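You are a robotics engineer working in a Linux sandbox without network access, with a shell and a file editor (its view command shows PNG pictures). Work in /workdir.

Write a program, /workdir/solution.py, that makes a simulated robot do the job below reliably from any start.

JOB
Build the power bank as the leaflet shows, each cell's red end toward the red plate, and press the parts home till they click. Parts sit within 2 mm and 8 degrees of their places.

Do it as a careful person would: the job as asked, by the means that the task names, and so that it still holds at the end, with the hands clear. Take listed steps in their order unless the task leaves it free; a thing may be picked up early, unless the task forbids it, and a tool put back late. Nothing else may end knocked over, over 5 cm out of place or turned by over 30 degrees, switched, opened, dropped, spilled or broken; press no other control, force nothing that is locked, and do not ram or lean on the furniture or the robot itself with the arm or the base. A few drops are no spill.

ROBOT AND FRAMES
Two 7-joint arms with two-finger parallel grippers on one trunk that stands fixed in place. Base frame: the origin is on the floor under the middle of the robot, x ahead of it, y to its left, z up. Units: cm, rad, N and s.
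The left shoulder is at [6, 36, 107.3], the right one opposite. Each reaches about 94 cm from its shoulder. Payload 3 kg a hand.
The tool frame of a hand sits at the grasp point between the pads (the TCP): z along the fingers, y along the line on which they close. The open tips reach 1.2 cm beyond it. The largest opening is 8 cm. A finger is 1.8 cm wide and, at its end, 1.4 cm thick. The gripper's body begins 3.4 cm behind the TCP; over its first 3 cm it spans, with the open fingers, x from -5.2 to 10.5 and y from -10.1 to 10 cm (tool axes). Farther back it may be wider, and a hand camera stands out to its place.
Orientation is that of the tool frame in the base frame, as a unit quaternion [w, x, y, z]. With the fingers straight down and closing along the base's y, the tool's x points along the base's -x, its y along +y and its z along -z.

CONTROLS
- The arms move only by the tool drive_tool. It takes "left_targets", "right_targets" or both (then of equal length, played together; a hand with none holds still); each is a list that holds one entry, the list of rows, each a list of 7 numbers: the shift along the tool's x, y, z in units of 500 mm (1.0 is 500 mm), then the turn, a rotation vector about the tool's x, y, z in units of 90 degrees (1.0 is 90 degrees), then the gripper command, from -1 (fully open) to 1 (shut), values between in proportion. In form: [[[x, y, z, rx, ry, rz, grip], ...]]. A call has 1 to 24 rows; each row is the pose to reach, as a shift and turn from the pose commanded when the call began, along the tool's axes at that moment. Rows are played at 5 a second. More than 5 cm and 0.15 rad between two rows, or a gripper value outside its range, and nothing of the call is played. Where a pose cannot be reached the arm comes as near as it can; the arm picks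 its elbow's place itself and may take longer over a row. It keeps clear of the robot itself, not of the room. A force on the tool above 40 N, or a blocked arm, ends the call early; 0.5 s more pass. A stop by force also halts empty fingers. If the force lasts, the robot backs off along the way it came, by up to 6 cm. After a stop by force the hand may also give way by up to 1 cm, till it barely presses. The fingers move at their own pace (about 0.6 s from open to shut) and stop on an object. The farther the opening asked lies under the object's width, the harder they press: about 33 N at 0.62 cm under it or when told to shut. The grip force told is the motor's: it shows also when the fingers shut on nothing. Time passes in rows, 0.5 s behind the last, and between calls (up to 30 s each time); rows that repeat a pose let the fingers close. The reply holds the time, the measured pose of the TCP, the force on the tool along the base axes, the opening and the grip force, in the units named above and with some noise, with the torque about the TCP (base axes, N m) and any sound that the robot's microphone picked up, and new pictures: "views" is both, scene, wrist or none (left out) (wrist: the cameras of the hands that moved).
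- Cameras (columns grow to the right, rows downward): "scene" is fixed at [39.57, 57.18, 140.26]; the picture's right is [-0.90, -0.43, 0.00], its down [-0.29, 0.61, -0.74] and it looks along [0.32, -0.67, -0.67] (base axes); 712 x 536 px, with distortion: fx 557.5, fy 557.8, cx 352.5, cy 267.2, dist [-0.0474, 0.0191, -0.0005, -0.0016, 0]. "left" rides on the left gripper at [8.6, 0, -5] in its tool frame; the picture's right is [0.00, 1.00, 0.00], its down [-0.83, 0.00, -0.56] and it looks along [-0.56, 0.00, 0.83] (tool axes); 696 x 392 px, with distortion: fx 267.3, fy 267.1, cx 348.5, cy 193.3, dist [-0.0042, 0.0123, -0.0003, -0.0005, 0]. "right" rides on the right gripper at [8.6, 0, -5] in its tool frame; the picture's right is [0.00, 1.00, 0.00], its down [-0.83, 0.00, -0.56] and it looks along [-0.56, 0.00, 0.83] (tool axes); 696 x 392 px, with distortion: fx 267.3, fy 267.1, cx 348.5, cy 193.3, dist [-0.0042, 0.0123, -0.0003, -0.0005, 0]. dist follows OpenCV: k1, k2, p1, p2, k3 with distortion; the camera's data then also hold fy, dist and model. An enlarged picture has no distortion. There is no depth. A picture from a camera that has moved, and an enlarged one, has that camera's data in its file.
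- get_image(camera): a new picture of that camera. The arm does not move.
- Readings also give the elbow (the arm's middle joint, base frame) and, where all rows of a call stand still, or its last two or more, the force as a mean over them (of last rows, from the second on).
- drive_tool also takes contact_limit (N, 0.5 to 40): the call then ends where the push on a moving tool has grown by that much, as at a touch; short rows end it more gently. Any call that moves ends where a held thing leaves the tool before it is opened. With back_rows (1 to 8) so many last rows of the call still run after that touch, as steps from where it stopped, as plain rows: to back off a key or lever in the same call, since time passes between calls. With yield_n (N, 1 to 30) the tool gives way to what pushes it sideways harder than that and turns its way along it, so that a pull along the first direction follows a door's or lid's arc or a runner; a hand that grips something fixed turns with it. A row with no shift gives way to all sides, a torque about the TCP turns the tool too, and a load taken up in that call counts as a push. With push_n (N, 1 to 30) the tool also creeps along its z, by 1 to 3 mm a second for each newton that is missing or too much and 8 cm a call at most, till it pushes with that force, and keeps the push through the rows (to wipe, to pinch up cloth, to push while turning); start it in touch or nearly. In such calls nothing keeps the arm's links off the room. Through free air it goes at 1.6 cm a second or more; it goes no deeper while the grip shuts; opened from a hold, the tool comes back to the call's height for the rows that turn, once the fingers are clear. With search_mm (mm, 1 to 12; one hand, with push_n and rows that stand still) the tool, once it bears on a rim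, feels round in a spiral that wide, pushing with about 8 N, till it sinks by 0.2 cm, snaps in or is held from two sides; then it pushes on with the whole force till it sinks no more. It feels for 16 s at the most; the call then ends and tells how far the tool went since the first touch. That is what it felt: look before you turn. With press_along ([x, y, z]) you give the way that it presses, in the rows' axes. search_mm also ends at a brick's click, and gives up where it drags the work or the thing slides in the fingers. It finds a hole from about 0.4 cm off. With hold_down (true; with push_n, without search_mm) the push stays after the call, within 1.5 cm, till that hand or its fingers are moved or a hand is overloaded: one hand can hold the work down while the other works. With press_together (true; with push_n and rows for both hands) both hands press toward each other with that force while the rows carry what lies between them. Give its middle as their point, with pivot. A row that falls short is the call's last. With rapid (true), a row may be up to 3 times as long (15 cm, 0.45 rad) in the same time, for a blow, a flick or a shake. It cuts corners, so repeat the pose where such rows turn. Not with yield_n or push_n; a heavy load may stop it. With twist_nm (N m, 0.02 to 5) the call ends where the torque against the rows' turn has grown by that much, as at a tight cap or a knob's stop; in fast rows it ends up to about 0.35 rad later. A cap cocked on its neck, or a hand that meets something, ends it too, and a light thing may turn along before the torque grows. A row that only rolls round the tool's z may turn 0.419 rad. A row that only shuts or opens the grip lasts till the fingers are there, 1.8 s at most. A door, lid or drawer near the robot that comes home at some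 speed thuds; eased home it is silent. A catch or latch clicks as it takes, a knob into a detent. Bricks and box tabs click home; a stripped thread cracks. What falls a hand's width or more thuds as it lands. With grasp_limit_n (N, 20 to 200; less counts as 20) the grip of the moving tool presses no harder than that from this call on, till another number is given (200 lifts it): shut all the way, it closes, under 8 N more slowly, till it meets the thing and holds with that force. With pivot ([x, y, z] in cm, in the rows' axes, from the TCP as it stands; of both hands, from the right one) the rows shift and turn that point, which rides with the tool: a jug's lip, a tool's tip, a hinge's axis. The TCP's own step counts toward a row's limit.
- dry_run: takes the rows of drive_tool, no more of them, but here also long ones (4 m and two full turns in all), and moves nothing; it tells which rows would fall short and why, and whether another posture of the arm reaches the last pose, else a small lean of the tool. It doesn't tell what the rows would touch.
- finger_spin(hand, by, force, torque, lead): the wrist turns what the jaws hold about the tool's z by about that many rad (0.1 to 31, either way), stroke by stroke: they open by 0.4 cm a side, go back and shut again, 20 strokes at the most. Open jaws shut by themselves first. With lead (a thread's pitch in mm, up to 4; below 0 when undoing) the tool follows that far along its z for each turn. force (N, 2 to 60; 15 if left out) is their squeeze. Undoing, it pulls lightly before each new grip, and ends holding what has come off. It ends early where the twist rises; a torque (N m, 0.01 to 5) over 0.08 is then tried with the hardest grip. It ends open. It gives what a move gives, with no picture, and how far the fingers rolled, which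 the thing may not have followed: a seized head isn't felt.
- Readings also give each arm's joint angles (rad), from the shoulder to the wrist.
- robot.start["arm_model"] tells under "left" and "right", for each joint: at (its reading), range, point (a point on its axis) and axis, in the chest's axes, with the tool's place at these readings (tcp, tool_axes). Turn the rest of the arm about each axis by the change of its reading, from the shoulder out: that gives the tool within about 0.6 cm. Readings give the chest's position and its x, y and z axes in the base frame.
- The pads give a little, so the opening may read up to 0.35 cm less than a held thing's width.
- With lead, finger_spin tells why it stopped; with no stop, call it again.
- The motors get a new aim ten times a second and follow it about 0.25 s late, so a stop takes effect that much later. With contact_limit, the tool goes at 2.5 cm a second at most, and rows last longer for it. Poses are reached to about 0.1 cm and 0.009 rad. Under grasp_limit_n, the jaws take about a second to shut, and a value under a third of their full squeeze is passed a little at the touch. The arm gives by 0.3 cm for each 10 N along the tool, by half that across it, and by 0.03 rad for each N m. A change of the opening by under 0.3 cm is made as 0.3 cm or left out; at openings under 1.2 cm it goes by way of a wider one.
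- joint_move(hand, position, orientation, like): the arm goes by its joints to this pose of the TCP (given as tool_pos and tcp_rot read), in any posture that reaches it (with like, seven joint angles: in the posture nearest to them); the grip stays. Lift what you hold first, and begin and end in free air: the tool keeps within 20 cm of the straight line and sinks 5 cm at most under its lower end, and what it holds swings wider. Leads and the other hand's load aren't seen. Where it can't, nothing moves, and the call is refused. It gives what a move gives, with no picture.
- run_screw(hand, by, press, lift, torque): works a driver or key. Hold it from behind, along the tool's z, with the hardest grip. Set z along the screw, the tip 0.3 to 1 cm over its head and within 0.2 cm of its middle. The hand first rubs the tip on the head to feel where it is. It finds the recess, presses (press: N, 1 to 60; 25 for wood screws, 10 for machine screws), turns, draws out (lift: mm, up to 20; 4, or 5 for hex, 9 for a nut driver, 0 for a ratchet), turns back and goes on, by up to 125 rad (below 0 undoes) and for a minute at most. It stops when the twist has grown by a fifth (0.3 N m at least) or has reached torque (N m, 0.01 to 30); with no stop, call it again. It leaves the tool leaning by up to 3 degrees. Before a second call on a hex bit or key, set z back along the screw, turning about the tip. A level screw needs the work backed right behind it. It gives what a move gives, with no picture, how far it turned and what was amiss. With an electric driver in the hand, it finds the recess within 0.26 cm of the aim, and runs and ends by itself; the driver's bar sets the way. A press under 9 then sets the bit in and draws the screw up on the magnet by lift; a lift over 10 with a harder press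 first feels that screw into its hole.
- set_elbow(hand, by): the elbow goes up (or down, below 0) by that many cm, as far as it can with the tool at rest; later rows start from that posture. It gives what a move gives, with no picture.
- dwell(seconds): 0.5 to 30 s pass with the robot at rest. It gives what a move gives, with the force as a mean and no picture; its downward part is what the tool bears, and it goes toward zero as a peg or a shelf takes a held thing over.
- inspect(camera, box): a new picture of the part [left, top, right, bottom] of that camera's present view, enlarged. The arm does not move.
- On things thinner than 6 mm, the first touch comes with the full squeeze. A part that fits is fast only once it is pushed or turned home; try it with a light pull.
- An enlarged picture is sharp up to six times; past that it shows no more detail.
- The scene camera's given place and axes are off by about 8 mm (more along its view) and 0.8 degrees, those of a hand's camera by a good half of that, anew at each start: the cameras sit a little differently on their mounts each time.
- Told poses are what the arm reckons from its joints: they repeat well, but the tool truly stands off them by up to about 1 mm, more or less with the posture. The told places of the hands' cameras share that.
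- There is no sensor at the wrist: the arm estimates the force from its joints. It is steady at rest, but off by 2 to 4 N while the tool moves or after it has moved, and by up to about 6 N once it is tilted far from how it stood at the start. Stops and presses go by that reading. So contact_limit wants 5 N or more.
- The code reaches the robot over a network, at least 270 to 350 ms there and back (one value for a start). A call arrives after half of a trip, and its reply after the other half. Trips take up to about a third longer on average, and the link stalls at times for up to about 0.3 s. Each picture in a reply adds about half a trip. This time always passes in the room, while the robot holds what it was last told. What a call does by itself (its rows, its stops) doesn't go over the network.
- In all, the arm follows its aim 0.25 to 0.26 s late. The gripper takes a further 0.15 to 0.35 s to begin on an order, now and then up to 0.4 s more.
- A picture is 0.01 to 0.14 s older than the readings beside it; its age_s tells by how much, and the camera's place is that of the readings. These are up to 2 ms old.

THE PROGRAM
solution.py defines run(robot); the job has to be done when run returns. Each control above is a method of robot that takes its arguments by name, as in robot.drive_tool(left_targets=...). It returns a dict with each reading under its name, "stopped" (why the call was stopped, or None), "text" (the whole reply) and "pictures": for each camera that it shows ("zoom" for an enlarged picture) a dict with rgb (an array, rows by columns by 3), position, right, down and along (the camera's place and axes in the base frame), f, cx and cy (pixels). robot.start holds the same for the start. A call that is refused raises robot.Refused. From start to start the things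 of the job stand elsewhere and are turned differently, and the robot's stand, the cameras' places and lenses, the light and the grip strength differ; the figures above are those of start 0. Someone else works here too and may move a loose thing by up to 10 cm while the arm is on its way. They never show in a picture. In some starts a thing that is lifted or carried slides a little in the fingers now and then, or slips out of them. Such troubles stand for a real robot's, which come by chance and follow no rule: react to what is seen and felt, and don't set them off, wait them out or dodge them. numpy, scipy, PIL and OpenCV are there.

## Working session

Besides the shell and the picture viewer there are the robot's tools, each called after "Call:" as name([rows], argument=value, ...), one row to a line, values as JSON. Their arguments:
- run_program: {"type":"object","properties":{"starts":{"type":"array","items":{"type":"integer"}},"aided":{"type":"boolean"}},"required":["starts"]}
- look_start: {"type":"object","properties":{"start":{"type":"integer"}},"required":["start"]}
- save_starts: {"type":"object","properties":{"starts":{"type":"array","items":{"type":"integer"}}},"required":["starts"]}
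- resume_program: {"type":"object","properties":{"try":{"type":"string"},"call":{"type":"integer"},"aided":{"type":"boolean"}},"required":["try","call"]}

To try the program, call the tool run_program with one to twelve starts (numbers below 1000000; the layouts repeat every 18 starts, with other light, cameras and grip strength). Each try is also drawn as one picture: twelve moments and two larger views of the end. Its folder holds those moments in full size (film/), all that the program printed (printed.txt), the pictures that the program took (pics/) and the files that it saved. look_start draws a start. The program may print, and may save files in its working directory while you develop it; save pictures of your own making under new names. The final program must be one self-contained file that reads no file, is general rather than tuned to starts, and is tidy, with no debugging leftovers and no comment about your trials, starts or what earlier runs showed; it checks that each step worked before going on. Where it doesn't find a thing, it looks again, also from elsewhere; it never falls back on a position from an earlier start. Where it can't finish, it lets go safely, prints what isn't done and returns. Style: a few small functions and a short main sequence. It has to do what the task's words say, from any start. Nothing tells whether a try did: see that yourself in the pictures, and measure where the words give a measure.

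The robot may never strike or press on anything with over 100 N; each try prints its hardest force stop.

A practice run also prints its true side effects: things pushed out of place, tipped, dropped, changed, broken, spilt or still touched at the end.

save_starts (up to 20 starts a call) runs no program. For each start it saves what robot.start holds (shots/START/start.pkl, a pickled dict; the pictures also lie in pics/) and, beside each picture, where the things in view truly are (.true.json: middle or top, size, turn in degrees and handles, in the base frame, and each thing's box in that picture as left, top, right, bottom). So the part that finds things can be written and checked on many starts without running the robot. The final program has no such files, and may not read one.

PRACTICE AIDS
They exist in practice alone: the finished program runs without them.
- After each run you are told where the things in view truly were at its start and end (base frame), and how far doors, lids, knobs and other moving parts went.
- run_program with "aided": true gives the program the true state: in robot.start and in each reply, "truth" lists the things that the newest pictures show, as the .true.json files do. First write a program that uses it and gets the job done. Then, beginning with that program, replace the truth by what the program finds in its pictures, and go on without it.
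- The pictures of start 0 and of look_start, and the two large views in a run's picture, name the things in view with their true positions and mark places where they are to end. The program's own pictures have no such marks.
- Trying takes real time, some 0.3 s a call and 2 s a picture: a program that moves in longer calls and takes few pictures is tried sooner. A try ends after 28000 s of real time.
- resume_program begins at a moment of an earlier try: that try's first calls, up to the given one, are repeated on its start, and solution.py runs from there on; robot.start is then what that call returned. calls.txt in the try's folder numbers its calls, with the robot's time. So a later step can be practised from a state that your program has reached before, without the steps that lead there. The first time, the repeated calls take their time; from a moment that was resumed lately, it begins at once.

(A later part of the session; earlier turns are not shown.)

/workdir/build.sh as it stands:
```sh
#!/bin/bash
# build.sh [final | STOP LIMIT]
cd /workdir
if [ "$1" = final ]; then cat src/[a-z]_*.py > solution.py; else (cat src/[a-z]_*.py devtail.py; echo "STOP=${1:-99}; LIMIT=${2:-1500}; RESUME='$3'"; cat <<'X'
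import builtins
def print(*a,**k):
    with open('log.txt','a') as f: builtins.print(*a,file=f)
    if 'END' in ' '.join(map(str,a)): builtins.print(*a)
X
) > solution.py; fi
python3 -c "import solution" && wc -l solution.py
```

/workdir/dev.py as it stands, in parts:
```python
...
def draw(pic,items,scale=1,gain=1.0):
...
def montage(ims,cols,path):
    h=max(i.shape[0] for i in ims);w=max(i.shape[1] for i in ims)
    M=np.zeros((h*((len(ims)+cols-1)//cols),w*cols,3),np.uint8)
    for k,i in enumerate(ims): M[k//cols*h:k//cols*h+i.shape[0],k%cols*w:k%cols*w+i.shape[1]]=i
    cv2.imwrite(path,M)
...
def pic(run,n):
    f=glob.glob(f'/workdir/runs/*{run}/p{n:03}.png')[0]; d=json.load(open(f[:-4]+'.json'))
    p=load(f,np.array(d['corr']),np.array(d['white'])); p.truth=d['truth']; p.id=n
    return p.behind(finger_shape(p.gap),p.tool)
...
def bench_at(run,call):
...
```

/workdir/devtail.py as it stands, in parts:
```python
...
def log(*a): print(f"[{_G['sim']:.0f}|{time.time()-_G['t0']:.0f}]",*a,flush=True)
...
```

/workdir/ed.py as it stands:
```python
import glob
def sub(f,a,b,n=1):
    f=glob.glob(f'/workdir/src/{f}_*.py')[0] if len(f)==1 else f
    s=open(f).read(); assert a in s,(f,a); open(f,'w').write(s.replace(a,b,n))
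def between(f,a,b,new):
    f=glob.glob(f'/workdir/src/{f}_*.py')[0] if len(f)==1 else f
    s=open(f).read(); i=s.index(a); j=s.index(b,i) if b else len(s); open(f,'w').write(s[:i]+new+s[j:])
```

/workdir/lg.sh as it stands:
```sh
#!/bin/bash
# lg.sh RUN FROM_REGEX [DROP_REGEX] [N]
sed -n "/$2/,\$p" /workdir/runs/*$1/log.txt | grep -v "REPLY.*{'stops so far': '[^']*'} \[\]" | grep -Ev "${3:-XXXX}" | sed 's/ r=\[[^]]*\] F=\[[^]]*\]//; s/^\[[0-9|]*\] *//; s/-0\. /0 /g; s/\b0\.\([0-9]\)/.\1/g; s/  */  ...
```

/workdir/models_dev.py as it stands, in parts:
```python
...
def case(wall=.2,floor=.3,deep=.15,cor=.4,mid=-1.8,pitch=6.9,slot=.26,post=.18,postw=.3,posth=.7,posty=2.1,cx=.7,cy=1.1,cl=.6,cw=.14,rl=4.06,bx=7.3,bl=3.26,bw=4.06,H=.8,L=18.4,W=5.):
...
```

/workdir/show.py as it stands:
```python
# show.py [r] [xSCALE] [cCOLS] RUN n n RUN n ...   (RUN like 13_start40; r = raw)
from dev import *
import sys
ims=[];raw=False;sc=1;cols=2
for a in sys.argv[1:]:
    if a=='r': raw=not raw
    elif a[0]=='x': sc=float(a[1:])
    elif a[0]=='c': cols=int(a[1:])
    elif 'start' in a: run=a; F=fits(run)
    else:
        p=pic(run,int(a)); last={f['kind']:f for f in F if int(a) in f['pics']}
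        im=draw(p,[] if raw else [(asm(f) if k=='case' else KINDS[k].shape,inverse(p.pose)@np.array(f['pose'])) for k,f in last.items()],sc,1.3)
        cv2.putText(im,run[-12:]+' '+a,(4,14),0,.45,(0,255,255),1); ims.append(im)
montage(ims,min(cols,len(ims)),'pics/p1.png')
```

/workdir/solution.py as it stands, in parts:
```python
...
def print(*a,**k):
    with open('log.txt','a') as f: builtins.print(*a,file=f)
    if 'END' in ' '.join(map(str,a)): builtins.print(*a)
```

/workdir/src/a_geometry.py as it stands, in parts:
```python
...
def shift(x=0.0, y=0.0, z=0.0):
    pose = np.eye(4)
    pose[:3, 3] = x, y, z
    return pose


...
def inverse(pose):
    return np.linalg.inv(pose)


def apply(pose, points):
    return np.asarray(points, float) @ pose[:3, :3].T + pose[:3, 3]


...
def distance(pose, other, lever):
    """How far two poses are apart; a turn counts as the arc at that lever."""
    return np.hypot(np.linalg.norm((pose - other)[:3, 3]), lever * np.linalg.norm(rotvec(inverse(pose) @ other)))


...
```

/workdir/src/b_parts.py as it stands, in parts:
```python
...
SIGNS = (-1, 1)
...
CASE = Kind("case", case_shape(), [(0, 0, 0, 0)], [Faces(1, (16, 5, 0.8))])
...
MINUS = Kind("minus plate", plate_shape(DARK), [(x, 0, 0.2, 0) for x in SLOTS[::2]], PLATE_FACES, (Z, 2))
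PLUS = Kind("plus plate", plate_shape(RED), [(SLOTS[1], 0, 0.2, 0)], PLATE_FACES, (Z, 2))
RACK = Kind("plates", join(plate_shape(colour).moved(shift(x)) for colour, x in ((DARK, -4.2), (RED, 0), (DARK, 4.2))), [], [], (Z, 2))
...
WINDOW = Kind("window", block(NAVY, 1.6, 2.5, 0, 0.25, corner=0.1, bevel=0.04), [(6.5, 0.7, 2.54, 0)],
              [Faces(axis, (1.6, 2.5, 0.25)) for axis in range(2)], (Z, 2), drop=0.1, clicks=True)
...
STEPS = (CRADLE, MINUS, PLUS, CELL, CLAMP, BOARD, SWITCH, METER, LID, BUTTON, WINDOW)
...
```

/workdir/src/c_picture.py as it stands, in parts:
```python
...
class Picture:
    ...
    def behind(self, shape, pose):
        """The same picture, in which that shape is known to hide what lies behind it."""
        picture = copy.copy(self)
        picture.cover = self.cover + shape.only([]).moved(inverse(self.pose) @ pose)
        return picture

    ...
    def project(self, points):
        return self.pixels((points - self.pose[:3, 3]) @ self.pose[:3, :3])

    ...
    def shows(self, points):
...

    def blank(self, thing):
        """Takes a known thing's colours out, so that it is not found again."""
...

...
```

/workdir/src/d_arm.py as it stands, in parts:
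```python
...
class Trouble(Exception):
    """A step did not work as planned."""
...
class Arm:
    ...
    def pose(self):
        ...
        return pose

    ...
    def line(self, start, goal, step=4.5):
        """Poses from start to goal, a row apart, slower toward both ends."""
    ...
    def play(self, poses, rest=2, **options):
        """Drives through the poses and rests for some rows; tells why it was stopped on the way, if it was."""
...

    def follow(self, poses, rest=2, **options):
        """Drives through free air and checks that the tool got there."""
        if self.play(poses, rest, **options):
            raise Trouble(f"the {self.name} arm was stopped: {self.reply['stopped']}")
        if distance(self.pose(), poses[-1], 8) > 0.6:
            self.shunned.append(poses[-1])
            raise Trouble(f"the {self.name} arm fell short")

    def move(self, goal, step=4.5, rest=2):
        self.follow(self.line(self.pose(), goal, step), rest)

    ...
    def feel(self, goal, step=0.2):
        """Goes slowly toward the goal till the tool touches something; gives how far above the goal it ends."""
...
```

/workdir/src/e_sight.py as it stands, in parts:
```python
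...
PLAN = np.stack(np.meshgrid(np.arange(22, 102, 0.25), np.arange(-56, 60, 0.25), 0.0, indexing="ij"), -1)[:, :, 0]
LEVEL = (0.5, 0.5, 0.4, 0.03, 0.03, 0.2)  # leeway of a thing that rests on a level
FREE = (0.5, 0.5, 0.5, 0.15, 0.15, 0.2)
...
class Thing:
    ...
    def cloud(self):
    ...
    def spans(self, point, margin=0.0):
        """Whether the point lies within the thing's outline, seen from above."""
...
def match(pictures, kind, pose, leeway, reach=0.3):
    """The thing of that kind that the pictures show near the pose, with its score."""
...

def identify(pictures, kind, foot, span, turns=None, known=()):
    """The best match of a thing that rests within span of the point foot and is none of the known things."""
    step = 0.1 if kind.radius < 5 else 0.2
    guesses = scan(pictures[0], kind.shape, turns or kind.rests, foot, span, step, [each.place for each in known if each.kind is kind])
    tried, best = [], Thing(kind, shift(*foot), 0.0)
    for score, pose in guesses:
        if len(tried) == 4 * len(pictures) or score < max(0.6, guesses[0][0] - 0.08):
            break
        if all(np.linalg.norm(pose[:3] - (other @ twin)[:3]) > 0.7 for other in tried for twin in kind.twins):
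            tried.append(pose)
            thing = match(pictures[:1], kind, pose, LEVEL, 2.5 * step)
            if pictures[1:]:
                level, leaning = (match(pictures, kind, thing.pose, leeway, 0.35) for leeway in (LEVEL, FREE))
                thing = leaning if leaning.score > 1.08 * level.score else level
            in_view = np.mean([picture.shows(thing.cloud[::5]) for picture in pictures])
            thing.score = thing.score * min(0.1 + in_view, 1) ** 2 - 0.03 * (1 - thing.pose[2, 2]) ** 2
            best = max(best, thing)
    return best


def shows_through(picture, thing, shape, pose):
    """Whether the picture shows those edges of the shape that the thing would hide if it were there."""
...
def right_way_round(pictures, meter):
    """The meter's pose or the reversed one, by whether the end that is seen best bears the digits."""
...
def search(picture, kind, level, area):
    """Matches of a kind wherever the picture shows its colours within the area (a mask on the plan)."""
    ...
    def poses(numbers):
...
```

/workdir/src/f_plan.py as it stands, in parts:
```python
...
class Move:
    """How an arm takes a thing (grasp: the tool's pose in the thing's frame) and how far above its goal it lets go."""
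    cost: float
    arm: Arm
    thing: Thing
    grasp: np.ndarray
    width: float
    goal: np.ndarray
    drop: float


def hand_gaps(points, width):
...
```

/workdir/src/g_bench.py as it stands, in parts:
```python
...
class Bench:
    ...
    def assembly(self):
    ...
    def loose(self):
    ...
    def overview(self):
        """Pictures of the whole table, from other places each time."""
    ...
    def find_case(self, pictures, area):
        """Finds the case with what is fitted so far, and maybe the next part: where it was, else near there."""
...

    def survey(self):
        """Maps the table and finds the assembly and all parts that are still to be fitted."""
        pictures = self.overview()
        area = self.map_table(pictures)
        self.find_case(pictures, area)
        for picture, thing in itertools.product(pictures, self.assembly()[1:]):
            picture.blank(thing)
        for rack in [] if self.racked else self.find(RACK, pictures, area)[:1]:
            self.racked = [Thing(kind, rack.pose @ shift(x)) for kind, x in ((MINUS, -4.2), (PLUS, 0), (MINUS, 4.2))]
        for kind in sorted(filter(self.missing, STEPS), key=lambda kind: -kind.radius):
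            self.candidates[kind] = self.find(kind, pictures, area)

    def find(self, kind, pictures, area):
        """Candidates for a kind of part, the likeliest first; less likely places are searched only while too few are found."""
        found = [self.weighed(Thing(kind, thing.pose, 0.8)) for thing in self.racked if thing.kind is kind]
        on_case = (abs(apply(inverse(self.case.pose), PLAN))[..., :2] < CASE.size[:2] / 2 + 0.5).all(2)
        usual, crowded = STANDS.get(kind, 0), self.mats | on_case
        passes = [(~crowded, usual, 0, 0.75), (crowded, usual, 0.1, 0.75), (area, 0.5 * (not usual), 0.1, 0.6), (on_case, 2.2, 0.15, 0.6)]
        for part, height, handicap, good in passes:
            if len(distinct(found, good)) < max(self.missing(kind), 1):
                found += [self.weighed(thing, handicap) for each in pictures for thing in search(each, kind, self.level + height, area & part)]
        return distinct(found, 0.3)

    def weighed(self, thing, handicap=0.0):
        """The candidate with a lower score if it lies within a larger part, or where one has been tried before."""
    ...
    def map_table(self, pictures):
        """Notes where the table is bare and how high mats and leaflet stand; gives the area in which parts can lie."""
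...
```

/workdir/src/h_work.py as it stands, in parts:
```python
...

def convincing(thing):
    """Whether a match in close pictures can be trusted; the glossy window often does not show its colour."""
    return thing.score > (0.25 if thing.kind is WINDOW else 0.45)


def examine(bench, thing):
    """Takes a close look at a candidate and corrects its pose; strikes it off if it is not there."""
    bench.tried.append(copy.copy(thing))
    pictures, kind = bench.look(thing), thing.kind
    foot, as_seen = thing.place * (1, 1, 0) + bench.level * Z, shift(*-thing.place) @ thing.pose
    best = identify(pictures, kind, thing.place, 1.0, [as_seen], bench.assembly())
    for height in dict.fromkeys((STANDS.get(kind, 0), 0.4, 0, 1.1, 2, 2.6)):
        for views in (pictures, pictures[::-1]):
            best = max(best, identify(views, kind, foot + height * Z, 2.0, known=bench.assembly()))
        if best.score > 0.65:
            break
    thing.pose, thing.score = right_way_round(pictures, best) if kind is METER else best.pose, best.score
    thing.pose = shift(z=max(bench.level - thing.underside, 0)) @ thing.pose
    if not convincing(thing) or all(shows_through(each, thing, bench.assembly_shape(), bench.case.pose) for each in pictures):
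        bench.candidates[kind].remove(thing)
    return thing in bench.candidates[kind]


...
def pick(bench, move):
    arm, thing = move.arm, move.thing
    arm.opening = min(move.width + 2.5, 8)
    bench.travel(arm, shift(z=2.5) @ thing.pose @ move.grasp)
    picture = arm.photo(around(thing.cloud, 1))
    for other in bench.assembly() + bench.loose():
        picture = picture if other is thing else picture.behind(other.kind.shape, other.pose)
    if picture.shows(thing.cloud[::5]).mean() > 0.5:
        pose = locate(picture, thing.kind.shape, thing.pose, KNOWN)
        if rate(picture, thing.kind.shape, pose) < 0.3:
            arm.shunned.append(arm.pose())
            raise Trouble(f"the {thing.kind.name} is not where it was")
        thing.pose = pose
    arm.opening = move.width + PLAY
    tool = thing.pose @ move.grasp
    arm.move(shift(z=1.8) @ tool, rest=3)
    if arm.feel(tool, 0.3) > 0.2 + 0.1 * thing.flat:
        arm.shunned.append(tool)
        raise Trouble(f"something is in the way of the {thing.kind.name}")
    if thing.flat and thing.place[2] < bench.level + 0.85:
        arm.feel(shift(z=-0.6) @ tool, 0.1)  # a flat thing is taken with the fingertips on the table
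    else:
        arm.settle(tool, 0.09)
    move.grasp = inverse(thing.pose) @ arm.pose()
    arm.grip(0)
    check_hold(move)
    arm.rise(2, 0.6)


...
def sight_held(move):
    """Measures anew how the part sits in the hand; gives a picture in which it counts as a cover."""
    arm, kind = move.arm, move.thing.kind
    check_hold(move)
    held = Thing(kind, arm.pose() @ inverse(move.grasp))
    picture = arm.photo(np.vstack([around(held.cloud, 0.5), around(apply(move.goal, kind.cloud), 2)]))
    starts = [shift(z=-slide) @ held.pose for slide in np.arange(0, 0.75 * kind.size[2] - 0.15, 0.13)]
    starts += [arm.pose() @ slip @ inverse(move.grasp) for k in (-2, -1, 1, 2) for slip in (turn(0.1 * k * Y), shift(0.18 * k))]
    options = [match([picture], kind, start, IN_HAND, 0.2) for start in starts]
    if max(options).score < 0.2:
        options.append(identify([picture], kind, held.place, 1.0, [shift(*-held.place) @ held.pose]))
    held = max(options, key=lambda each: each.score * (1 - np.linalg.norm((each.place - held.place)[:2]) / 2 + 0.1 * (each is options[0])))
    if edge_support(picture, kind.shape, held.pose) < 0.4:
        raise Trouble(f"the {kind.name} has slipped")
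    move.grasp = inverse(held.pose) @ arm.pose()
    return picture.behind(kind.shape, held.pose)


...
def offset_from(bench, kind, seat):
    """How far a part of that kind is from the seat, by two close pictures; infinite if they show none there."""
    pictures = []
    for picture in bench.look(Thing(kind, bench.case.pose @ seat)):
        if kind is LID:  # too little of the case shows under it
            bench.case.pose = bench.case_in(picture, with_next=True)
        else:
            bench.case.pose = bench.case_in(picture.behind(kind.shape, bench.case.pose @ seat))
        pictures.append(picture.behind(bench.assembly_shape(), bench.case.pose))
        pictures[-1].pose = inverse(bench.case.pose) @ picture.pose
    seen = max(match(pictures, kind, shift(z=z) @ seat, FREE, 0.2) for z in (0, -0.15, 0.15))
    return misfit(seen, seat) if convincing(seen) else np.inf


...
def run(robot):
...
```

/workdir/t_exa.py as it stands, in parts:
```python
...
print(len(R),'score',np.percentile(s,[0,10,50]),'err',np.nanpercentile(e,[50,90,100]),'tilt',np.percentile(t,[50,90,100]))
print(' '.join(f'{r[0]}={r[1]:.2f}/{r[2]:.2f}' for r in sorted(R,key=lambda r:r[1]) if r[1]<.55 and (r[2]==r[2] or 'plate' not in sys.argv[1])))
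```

View /workdir/pics/p1.png

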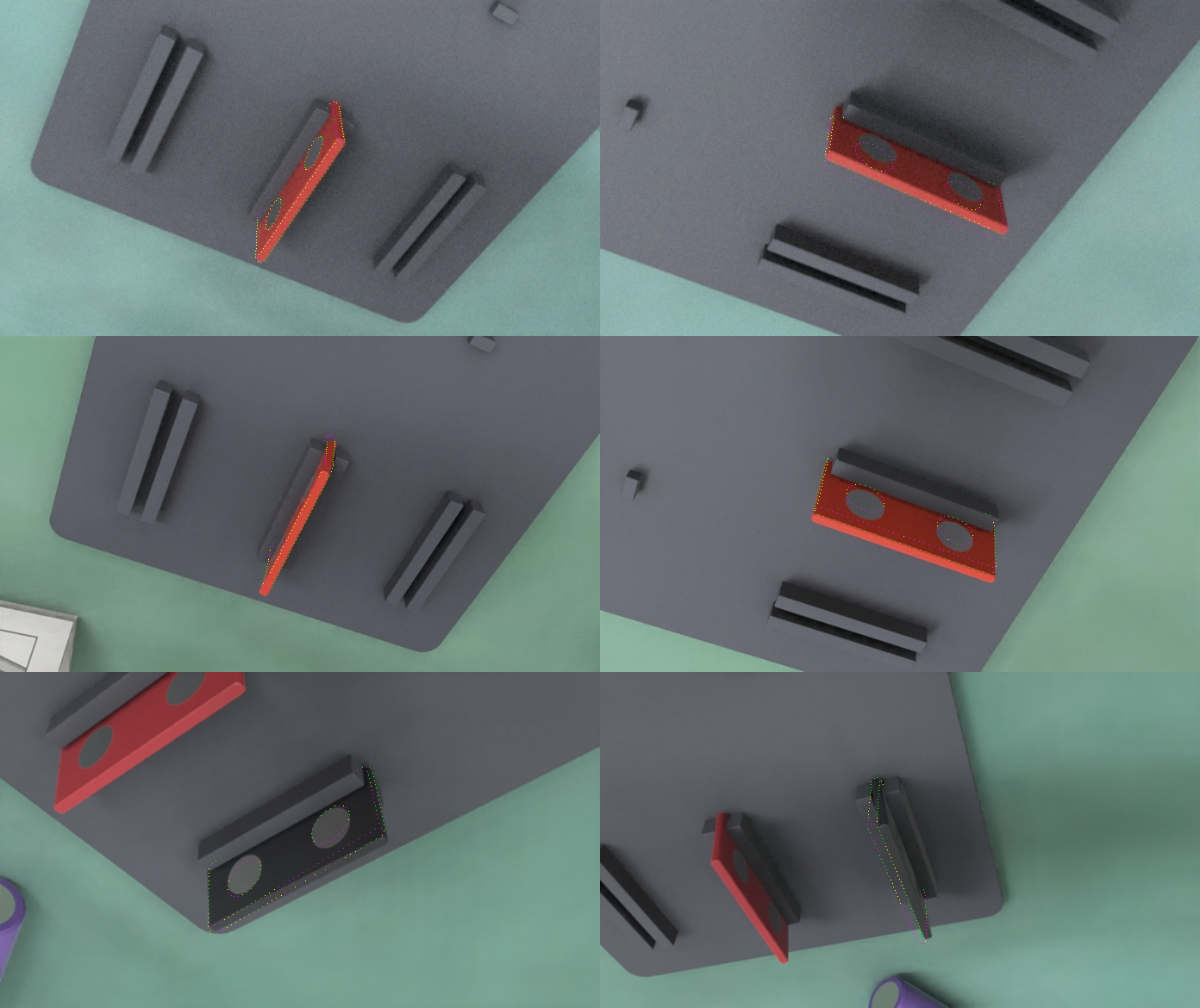

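```bash
cd /workdir; cp -r src src_028; python3 - <<'E'
from ed import *
sub('e','''def identify(pictures''','''def resting(pictures, kind, pose, reach):
    """The match of a thing that should lie in plain view, level rather than leaning and upright rather than upside down."""
    thing = match(pictures, kind, pose, LEVEL, reach)
    if pictures[1:] and (leaning := match(pictures, kind, pose, FREE, reach)).score > 1.08 * thing.score:
        thing = leaning
    in_view = np.mean([picture.shows(thing.cloud[::5]) for picture in pictures])
    return Thing(kind, thing.pose, thing.score * min(0.1 + in_view, 1) ** 2 - 0.03 * (1 - thing.pose[2, 2]) ** 2)


def nearby(pose):
    """The pose and six beside it, from which a match may get past a neighbouring edge."""
    return [pose] + [pose @ shift(*0.15 * k * axis) for axis in (X, Y, Z) for k in SIGNS]


def identify(pictures''')
between('e','''            thing = match(pictures[:1], kind, pose, LEVEL, 2.5 * step)''','''    return best


def shows_through''','''            thing = resting(pictures[:1], kind, pose, 2.5 * step)
            best = max(best, resting(pictures, kind, thing.pose, 0.35) if pictures[1:] else thing)
''')
sub('h','''    thing.pose, thing.score = right_way_round(''','''    for _ in range(2):
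        best = max(best, *(resting(pictures, kind, pose, 0.15) for pose in nearby(best.pose)))
    thing.pose, thing.score = right_way_round(''')
sub('h','''shift(z=z) @ seat, FREE, 0.2) for z in (0, -0.15, 0.15))''','''pose, FREE, 0.2) for pose in nearby(seat))''')
E
sed -i "s/if r\[1\]<.55 and (r\[2\]==r\[2\] or 'plate' not in sys.argv\[1\])))/if .4<r[1]<.72))/" t_exa.py; time python3 t_exa.py plate 028_ 024_ 020_start104 020_start93 020_start85
```

```text
61 score [0.01  0.38  0.786] err [0.092 0.145 0.184] tilt [0.352 0.972 8.65 ]
art130:64=0.41/nan art130:96=0.41/nan art130:77=0.42/nan art130:94=0.43/nan art130:75=0.43/nan art130:83=0.45/nan art130:58=0.46/nan art130:66=0.46/nan art130:56=0.47/nan art128:36=0.68/0.09 art128:29=0.68/0.05 art135:29=0.70/0.09 93:36=0.71/0.15
real	1m12.295s
user	2m18.673s
sys	0m1.829s
```

```bash
cd /workdir; for k in window button; do echo $k; grep -h "examine.* $k p" runs/02[0248]_*/log.txt | grep -o "s=[0-9.]*" | sort | tr -d 's=' | tr '\n' ' '; echo; done; for k in window button switch meter board clamp; do python3 t_exa.py $k 028_ 024_; done
```

```text
window
0.20 0.30 0.36 0.42 0.42 0.44 0.51 0.59 0.61 0.62 0.63 0.63 0.65 0.66 0.67 0.67 0.69 0.70 0.71 0.71 0.72 0.73 0.74 0.75 0.75 0.78 0.79 0.80 0.80 0.81 0.81 0.81 0.83 0.85 0.85 0.87 0.89 
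button
0.78 0.81 0.82 0.82 0.83 0.84 0.85 0.86 0.86 0.87 0.88 0.90 0.91 0.91 0.92 0.92 0.93 0.93 0.93 0.94 0.94 0.94 0.95 0.96 0.96 0.97 0.99 
11 score [0.673 0.711 0.808] err [nan nan nan] tilt [1.097 2.288 3.818]
91:152=0.67/nan art129:155=0.71/nan
13 score [0.822 0.845 0.938] err [nan nan nan] tilt [1.237 2.558 2.84 ]

39 score [0.695 0.723 0.84 ] err [0.087 0.135 0.151] tilt [0.414 2.214 2.461]
85:15=0.69/0.07 art134:117=0.70/0.06 85:113=0.71/0.15 art134:113=0.72/0.04
margin art106:175=-0.03 91:125=-0.03 art129:128=-0.02 art108:128=-0.00 art133:128=0.01 85:129=0.01 art106:172=0.02 art108:131=0.03 art128:129=0.04 changed 0
26 score [0.73  0.794 0.83 ] err [0.077 0.138 0.194] tilt [ 0.409  1.642 12.645]

11 score [0.74  0.741 0.763] err [0.082 0.103 0.112] tilt [0.296 0.367 0.476]

22 score [0.793 0.844 0.867] err [0.076 0.193 0.216] tilt [1.411 1.859 2.277]
numpy/lib/_nanfunctions_impl.py:1406: RuntimeWarning: All-NaN slice encountered
  return _nanquantile_unchecked(
numpy/lib/_nanfunctions_impl.py:1406: RuntimeWarning: All-NaN slice encountered
  return _nanquantile_unchecked(
```

```bash
cd /workdir; sed -i "s/if .4<r\[1\]<.72/if .2<r[1]<.72/" t_exa.py; python3 t_exa.py window 020_ 022_ 2>/dev/null;  grep "examine.* window p" runs/02[02]_*/log.txt | grep "s=0.[2345]" | cut -c1-170; grep -h "seated window" runs/02[248]_*/log.txt | grep -o "s=[0-9.]*" | sort | tr -d 's=' | tr '\n' ' '; echo;  grep -h "seated button" runs/02[248]_*/log.txt | grep -o "s=[0-9.]*" | sort | tr -d 's=' | tr '\n' ' '
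```

```text
26 score [0.216 0.403 0.688] err [nan nan nan] tilt [0.925 3.989 7.397]
93:181=0.22/nan 93:150=0.35/nan 78:155=0.37/nan 93:175=0.44/nan 93:173=0.46/nan 93:156=0.49/nan 93:183=0.59/nan 93:162=0.62/nan art108:245=0.62/nan 85:168=0.63/nan 78:161=0.63/nan art101:148=0.64/nan art107:145=0.68/nan 95:146=0.70/nan art105:194=0.70/nan
runs/020_start78/log.txt:[1857|2817]   examine(0.61) up=[-0.01 -0.01  1.  ] window p[155, 156] s=0.36 dw=[-0.08 -0.44 -1.  ] r=[-0.4  0.8 -0.3] 
runs/020_start93/log.txt:[1791|2762]   examine(0.75) up=[0.02 0.01 1.  ] window p[150, 151] s=0.30 dw=[ 0.09 -0.09  0.02] r=[ 0.8 -1.3  0.2] 
runs/020_start93/log.txt:[1844|2816]   examine(0.72) up=[-0.02  0.06  1.  ] window p[156, 157] s=0.42 dw=[ 0.13 -0.05 -0.02] r=[ 3.3  1.2 -3.1] 
runs/020_start93/log.txt:[1905|2877]   examine(0.68) up=[-0.09 -0.02  1.  ] window p[162, 163] s=0.59 dw=[0.08 0.03 0.01] r=[-1.1  5.3  0.6] 
runs/020_start93/log.txt:[2023|3021]   examine(0.56) up=[0.09 0.01 1.  ] window p[173, 174] s=0.44 dw=[-0.2   1.05  1.58] r=[ 0.6 -4.7 -0.4] 
runs/020_start93/log.txt:[2032|3029]   examine(0.53) up=[ 0.11 -0.05  0.99] window p[175, 176] s=0.42 dw=[-0.15 -0.37  1.44] r=[-3.  -6.4 -1.1] 
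runs/020_start93/log.txt:[2084|3079]   examine(0.55) up=[-0.09  0.1   0.99] window p[181, 182] s=0.20 dw=[ 2.36  2.15 -0.28] r=[ 1.   8.9 86.3] 
runs/020_start93/log.txt:[2094|3087]   examine(0.54) up=[0.02 0.02 1.  ] window p[183, 184] s=0.51 dw=[-0.03 -0.19  0.43] r=[ 1.  -1.2  0.9] 
0.42 0.49 0.51 0.51 0.52 0.53 0.54 0.54 0.54 0.57 0.58 0.58 0.59 0.59 0.60 0.61 0.61 0.63 0.64 0.64 0.65 0.66 0.66 0.66 0.69 0.69 0.69 0.70 0.71 0.71 0.72 0.78 
0.59 0.60 0.87 0.87 0.87 0.87 0.88 0.91 0.92 0.93 0.93 0.93 0.93 0.93 0.94 0.94 0.94 0.94 0.94 0.95 0.95 0.95 0.95 0.95 0.95 0.96 0.96 0.96 0.96 0.97 0.97 0.97 0.97 0.97 
```

```bash
cd /workdir; ./lg.sh 28_start131 "PART switch" "track" 14 | cut -c1-200; echo; ./lg.sh 28_start128 "PART switch" "NOTHING" 22 | tail -16| cut -c1-200; echo; ./lg.sh 28_start132 "PART button" "track" 24 | cut -c1-200
```

```text
PART switch 12 call 486
examine(.80) up=[-.01 1. 0] switch p[103, 104] s=.85 dw=[0 .07 .02] r=[.1 1.2 -.5] true_err=[.08 -.08 .06]
plan switch at [76.18 3.12 73.86] none (.0s)
plan switch at [76.18 3.12 73.86] right cost=27.5 w=1.61 g=[-.11 1.06 0] pitch=[22. 22.] drop=.0 goal=[45.25 -1. 73.86] up=.00 (.6s)
pick switch p[105] s=.85 dw=[-.01 .01 -.02] r=[.2 -.4 -.1] true_err=[.07 -.07 .03]
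feel pick #495 from [.05 -.03 1.77] end [.01 .03 .02] gap=2.2
feel lower #500 from [-.06 -.16 1.43] end [.02 .01 .06] gap=1.48
examine(.85) up=[0 1. -0.] switch p[106, 107] s=.90 dw=[.1 .02 -.05] r=[.2 .5 -.1] true_err=[.05 .02 .06]
plan switch at [45.35 -.98 73.86] none (.0s)
plan switch at [45.35 -.98 73.86] right cost=6.8 w=1 g=[0. 1.11 .44] pitch=[-30. 45.] drop=.0 goal=[45.25 -1. 74.26] up=.97 (.6s)
pick switch p[108] s=.71 dw=[.01 -.01 -.05] r=[0. .1 .1] true_err=[.06 .01 .01]
feel pick #510 from [-.05 -.01 1.77] end [.01 .01 1.18] gap=1.63
Trying again: something is in the way of the switch
unwind right [.74 -1.23 -.9 2.67 -.83 1.53 .37] [-.39 -.72 .01 2.75 .01 1.11 -.39]

feel lower #541 from [-.06 0 1.52] end [-.05 -.05 .03] gap=.88
examine(.84) up=[0. 0 1.] switch p[113, 114] s=.87 dw=[-.02 .3 -.15] r=[-15.1 0. 1.3] true_err=[.03 0. .08]
plan switch at [50.73 1.8 74.88] right cost=2.2 w=1 g=[0 0 .96] pitch=[0. 0.] drop=.0 goal=[59.62 6.38 75.47] up=1.00 (.6s)
pick switch p[115] s=.78 dw=[.03 -.11 -.02] r=[.1 0 -.1] true_err=[.05 -.11 .06]
feel pick #551 from [.01 0. 1.82] end [0 0. -.03] gap=1.58
held switch p[116] s=.68 dw=[-.01 -.02 -.01] r=[.4 0. 0] true_err=[.1 -.2 .09]
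track case p[116] s=.71 dw=[.12 -.06 -.01] r=[-.1 .1 .3] true_err=[.04 -.11 .03]
held switch p[117] s=.33 dw=[.04 -.13 0.] r=[-5.5 0. 0.] true_err=[.06 -.36 .07]
track case p[117] s=.69 dw=[.01 .03 -.02] r=[0 .1 0.] true_err=[.05 -.08 0.]
feel lower #562 from [-.01 .05 .4] end [0 .07 .15] gap=.89
track case p[118] s=.69 dw=[.09 .04 .01] r=[0. -.1 -.2] true_err=[.13 -.07 .04]
track case p[119] s=.75 dw=[-.18 .04 .01] r=[.1 -.1 -.3] true_err=[-.04 -.03 .05]
OFFSET inf p[119]
examine(.87) up=[.03 0 1.] switch p[120, 121] s=.81 dw=[.04 .38 .05] r=[-.2 -1.9 -.3] true_err=[.04 0. -.09]
plan switch at [59.74 6.7 75.51] right cost=3.0 w=1 g=[0 0. 1.21] pitch=[-2. 0.] drop=.0 goal=[59.67 6.4 75.5] up=1.00 (.7s)
pick switch p[122] s=.85 dw=[-.02 0. .01] r=[-.1 0 .3] true_err=[.03 0. -.09]

PART button 15 call 675
examine(.84) up=[.01 0 1.] button p[146, 147] s=.92 dw=[.05 .05 -.02] r=[0 -.5 .3] 
plan button at [70.93 -18.66 75.08] right cost=7.4 w=1.2 g=[0 0 1.14] pitch=[0 -0.] drop=.1 goal=[57.41 -4.8 76.53] up=1.00 (11.2s)
pick button p[148] s=.85 dw=[-.01 -.02 .02] r=[0. 0. 0.] 
feel pick #683 from [-.01 .02 1.78] end [-.02 .01 .03] gap=1.78
held button p[149] s=.52 dw=[.05 .16 .01] r=[4.9 -2.8 0] 
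held button p[150] s=.51 dw=[0. .03 0.] r=[-.1 .1 0.] 
feel lower #694 from [0. .03 .25] end [.03 -.03 .02] gap=1.08
seated button p[151, 152] s=.60 dw=[-.04 .04 -.27] r=[2.1 2.3 -.2] 
OFFSET .27 p[152]
examine(.92) up=[0 .01 1.] button p[153, 154] s=.92 dw=[-.02 -.16 .09] r=[.6 .1 .4] 
seated button p[155, 156] s=.59 dw=[-.04 .04 -.26] r=[2.6 1.8 -.3] 
OFFSET .27 p[156]
examine(.92) up=[-.01 .02 1.] button p[157, 158] s=.95 dw=[.01 -.04 .03] r=[.4 .2 0.] 
plan button at [57.4 -5.03 76.64] right cost=8.6 w=1.2 g=[0. 0 1.2] pitch=[-1. -0.] drop=.1 goal=[57.42 -4.78 76.52] up=1.00 (9.8s)
pick button p[159] s=.92 dw=[-.03 .02 .03] r=[0. .2 0.] 
feel pick #716 from [.01 .02 1.78] end [0 -.05 -.01] gap=1.82
held button p[160] s=.86 dw=[.03 -.03 0] r=[-.1 .2 0.] 
held button p[161] s=.78 dw=[-.02 .02 0.] r=[.1 .1 0] 
feel lower #727 from [-.05 -.04 .23] end [.02 .06 .05] gap=1.08
seated button p[162, 163] s=.97 dw=[0. .03 .1] r=[1.3 .5 0.] 
feel press_home #735 from [.01 -.06 1.5] end [-.05 .03 -.02] gap=.0
feel press_home #736 from [-.05 .03 1.18] end [-.01 -.01 .88] gap=.0
REPLY 738 None {'heard': 'snap'} []
```

```bash
cd /workdir; grep "#510" runs/028_start131/log.txt; grep "^510 \|^509 " runs/028_start131/q.txt; python3 show.py x0.62 c3 28_start128 115 116 117 28_start132 148 149 150 20_start93 150 151 156 20_start78 155 156 28_start131 108
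```

```text
[1151|1228]   feel pick #510 from [-0.05 -0.01  1.77] end [0.01 0.01 1.18] r=[0.  0.2 0.1] F=[-1.5  0.2 -2.3] gap=1.63
509 drive_tool right [1.606, 0.794, -0.899, 2.344, -0.997, -0.192, 1.993] [11.51, -9.6, 125.8] [44.87, -1.0, 76.69] [0.263, -0.003, 0.965, 0.003] 1149.7
510 drive_tool right [1.583, 0.801, -0.876, 2.334, -0.991, -0.19, 1.988] [11.99, -9.49, 125.5] [44.93, -0.98, 76.1] [0.259, -0.004, 0.966, 0.002] 1151.4
```

View /workdir/pics/p1.png

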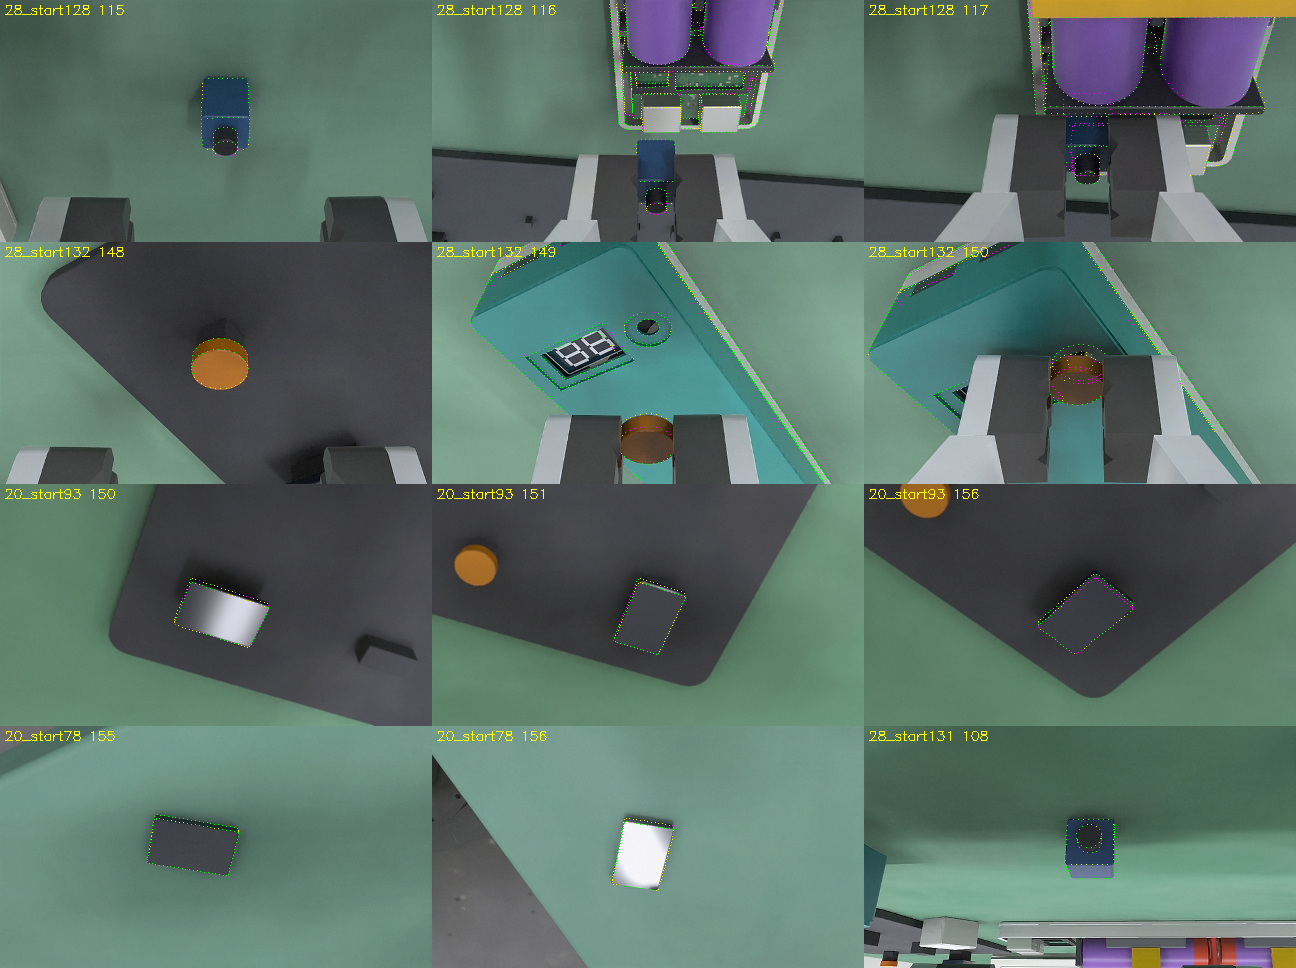

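```bash
cd /workdir; cat > t_h2.py <<'E'
import re,glob
for f in sorted(glob.glob('runs/02[0248]_*/log.txt')):
    prev=None
    for l in open(f):
        if ' pick ' in l: prev=None
        m=re.search(r'held (.*) p\[(\d+)\] s=(\S+) (dw=.*)',l)
        if m:
            if prev and float(m[3])<.75*float(prev[3]): print(f[6:-8],m[1],m[2],prev[3],m[3],re.sub(' +',' ',m[4]),'OLD',re.sub(' +',' ',prev[4].split('true_err=')[-1]) if 'true' in prev[4] else '')
            prev=m
E
python3 t_h2.py
```

```text
20_start85 switch 117 0.77 0.54 dw=[ 0. 0.06 -0.01] r=[-0. -0. 0.] true_err=[-0. -0.04 0.07] OLD [ 0.02 -0.08 0.07]
20_start93 switch 113 0.74 0.48 dw=[-0.04 -0.13 -0.11] r=[ 0.3 -0.1 -0.1] true_err=[-0.08 -0.1 -0.16] OLD [-0.06 0.02 -0.07]
20_start93 meter 128 0.76 0.57 dw=[-0. -0. 0.] r=[ 0.2 -0.2 0. ] true_err=[ 0.02 -0.06 -0.06] OLD [ 0.03 -0.04 -0.09]
20_start94 board 111 0.79 0.47 dw=[0.06 0.01 0.01] r=[0.2 2.3 0.2] true_err=[-0. 0.07 -0.07] OLD [-0.03 0.03 -0.06]
20_start94 window 154 0.46 0.30 dw=[0.04 0.01 0.01] r=[ 0. 0.4 -0.1]  OLD 
22_start104 board 110 0.67 0.45 dw=[0.01 0.01 0.02] r=[ 0. -2.7 -0.1] true_err=[-0.03 0.07 0.02] OLD [-0.01 0.06 -0.02]
22_start104 switch 117 0.77 0.34 dw=[-0.01 0.03 -0.01] r=[-0.1 0.1 0. ] true_err=[ 0. -0.09 -0.08] OLD [ 0.08 -0.09 -0.09]
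22_start104 window 188 0.43 0.32 dw=[-0.05 -0.01 -0.01] r=[ 0.4 -0. 0. ]  OLD 
22_start107 switch 110 0.71 0.39 dw=[ 0.01 -0. -0. ] r=[ 0.1 -0. -0. ] true_err=[ 0. -0.02 0.02] OLD [ 0.02 -0.06 0.07]
24_start106 switch 145 0.81 0.53 dw=[0.06 0.02 0.01] r=[ 0.2 0. -0. ] true_err=[ 0.12 0.03 -0.19] OLD [ 0.03 0.01 -0.15]
24_start106 switch 152 0.69 0.38 dw=[-0.01 0.01 -0. ] r=[-0. 0.1 0. ] true_err=[ 0.05 0.08 -0.11] OLD [ 0.08 0.07 -0.12]
24_start106 meter 182 0.70 0.51 dw=[-0.04 0.05 0.02] r=[-0.9 0. 0. ] true_err=[-0. 0.13 -0.08] OLD [ 0.06 0.09 -0.02]
24_start85 switch 110 0.78 0.42 dw=[-0.02 -0.04 0.01] r=[-0. -0.2 0. ] true_err=[ 0.01 -0.09 0.04] OLD [ 0.11 -0.08 0.02]
24_start85 switch 121 0.63 0.37 dw=[ 0.04 -0. -0. ] r=[-0. 0.1 -0. ] true_err=[ 0.09 -0.09 0.05] OLD [ 0.04 -0.08 0.08]
28_start128 board 107 0.75 0.56 dw=[ 0. -0.02 -0. ] r=[ 0. -0. -0.2] true_err=[ 0.02 -0.11 -0.01] OLD [ 0.06 -0.09 -0.04]
28_start128 switch 117 0.68 0.33 dw=[ 0.04 -0.13 0. ] r=[-5.5 0. 0. ] true_err=[ 0.06 -0.36 0.07] OLD [ 0.1 -0.2 0.09]
28_start128 switch 124 0.71 0.53 dw=[ 0.01 -0.01 -0. ] r=[ 0.1 -0. -0. ] true_err=[ 0.01 -0.04 -0.09] OLD [ 0.06 0.02 -0.03]
28_start134 board 103 0.73 0.51 dw=[ 0.03 -0.02 -0.01] r=[ 0.2 -0.3 0. ] true_err=[ 0.07 0.07 -0.04] OLD [-0.01 0.04 0.03]
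28_start134 switch 110 0.66 0.36 dw=[ 0.02 0.05 -0.01] r=[-0.2 0.1 0.1] true_err=[0.03 0.09 0.01] OLD [ 0.03 0.03 -0.02]
28_start134 switch 121 0.76 0.46 dw=[-0.03 -0.1 -0.11] r=[ 0.1 0.3 -0. ] true_err=[ 0.01 -0.1 -0.17] OLD [-0.02 -0.05 -0.01]
```

```bash
cd /workdir; python3 - <<'E'
from ed import *
between('d','    def follow(self','    def move(self','''    def follow(self, poses, rest=2):
        """Drives through free air and checks that the tool got there, if need be with a second go."""
        for way in (poses, None):
            if self.play(way or self.line(self.pose(), poses[-1]), rest):
                raise Trouble(f"the {self.name} arm was stopped: {self.reply['stopped']}")
            if distance(self.pose(), poses[-1], 8) < 0.6:
                return
        self.shunned.append(poses[-1])
        raise Trouble(f"the {self.name} arm fell short")

''')
sub('f','''    drop: float
''','''    drop: float
    certainty: float = 0.0  # how well the grasp has been seen
''')
sub('h','''    move.grasp = inverse(held.pose) @ arm.pose()
    return picture.behind(kind.shape, held.pose)''','''    if held.score > 0.75 * move.certainty:  # else the part is just hard to make out against the case
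        move.grasp, move.certainty = inverse(held.pose) @ arm.pose(), held.score
    return picture.behind(kind.shape, arm.pose() @ inverse(move.grasp))''')
between('h','def convincing','def examine','''def convincing(thing, least):
    """Whether a match in close pictures can be trusted; the glossy window often does not show its colour."""
    return thing.score > (0.55 * least if thing.kind is WINDOW else least)


''')
sub('h','convincing(thing) or','convincing(thing, 0.55) or')
sub('h','convincing(seen)','convincing(seen, 0.45)')
sub('h','    if arm.feel(tool, 0.3) > 0.2 + 0.1 * thing.flat:','    if all(arm.feel(tool, 0.3) > 0.2 + 0.1 * thing.flat for _ in range(2)):')
between('g','    def survey(self):','        on_case = (','''    def survey(self):
        """Maps the table and finds the assembly and all parts that are still to be fitted."""
        pictures, before = self.overview(), self.case
        area = self.map_table(pictures)
        self.find_case(pictures, area)
        for picture, thing in itertools.product(pictures, self.assembly()[1:]):
            picture.blank(thing)
        for rack in [] if self.racked else self.find(RACK, pictures, area, [])[:1]:
            self.racked = [Thing(kind, rack.pose @ shift(x), 0.8) for kind, x in ((MINUS, -4.2), (PLUS, 0), (MINUS, 4.2))]
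        inside = [Thing(thing.kind, self.case.pose @ inverse(before.pose) @ thing.pose, 0.7)
                  for thing in self.loose() if before.spans(thing.place)]
        for kind in sorted(filter(self.missing, STEPS), key=lambda kind: -kind.radius):
            self.candidates[kind] = self.find(kind, pictures, area, self.racked + inside)

    def find(self, kind, pictures, area, expected):
        """Candidates for a kind of part, the likeliest first; less likely places are searched only while too few are found."""
        found = [self.weighed(thing) for thing in expected if thing.kind is kind]
''')
E
python3 - <<'E'
import subprocess
print(subprocess.run('cd /workdir; ./build.sh 99 4500',shell=True,capture_output=True,text=True))
E
cat > t_s130.py <<'E'
from dev import *
b=bench_at('28_start130',256)
P=[pic('28_start130',n) for n in (50,51,52,53)]
seat=b.case.pose@PLUS.seats[0]
area=b.map_table(P)
on_case = (abs(apply(inverse(b.case.pose), PLAN))[..., :2] < CASE.size[:2] / 2 + 0.5).all(2)
ims=[]
for p in P:
    t=match([p],PLUS,seat,LEVEL); print(t.score,p.shows(t.cloud).mean(),[(x.score,x.place-seat[:3,3]) for x in search(p,PLUS,b.level,area&on_case)])
    u=p.project(seat[:3,3]).astype(int); im=draw(p,[],1,1.3)[max(u[1]-50,0):u[1]+50,max(u[0]-70,0):u[0]+70]
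    if im.size: ims.append(cv2.resize(im,None,fx=2,fy=2))
montage(ims,4,'pics/p1.png')
E
python3 t_s130.py
```

```text
CompletedProcess(args='cd /workdir; ./build.sh 99 4500', returncode=0, stdout='1670 solution.py\n', stderr='')
0.7725287690653192 1.0 [(np.float64(0.33749980307207855), array([-0.57 , -0.659, -1.063]))]
0.0 0.0 []
0.8240970086401218 1.0 [(np.float64(0.30025762545506546), array([-0.499,  0.546, -1.007]))]
0.0 0.0 []
```

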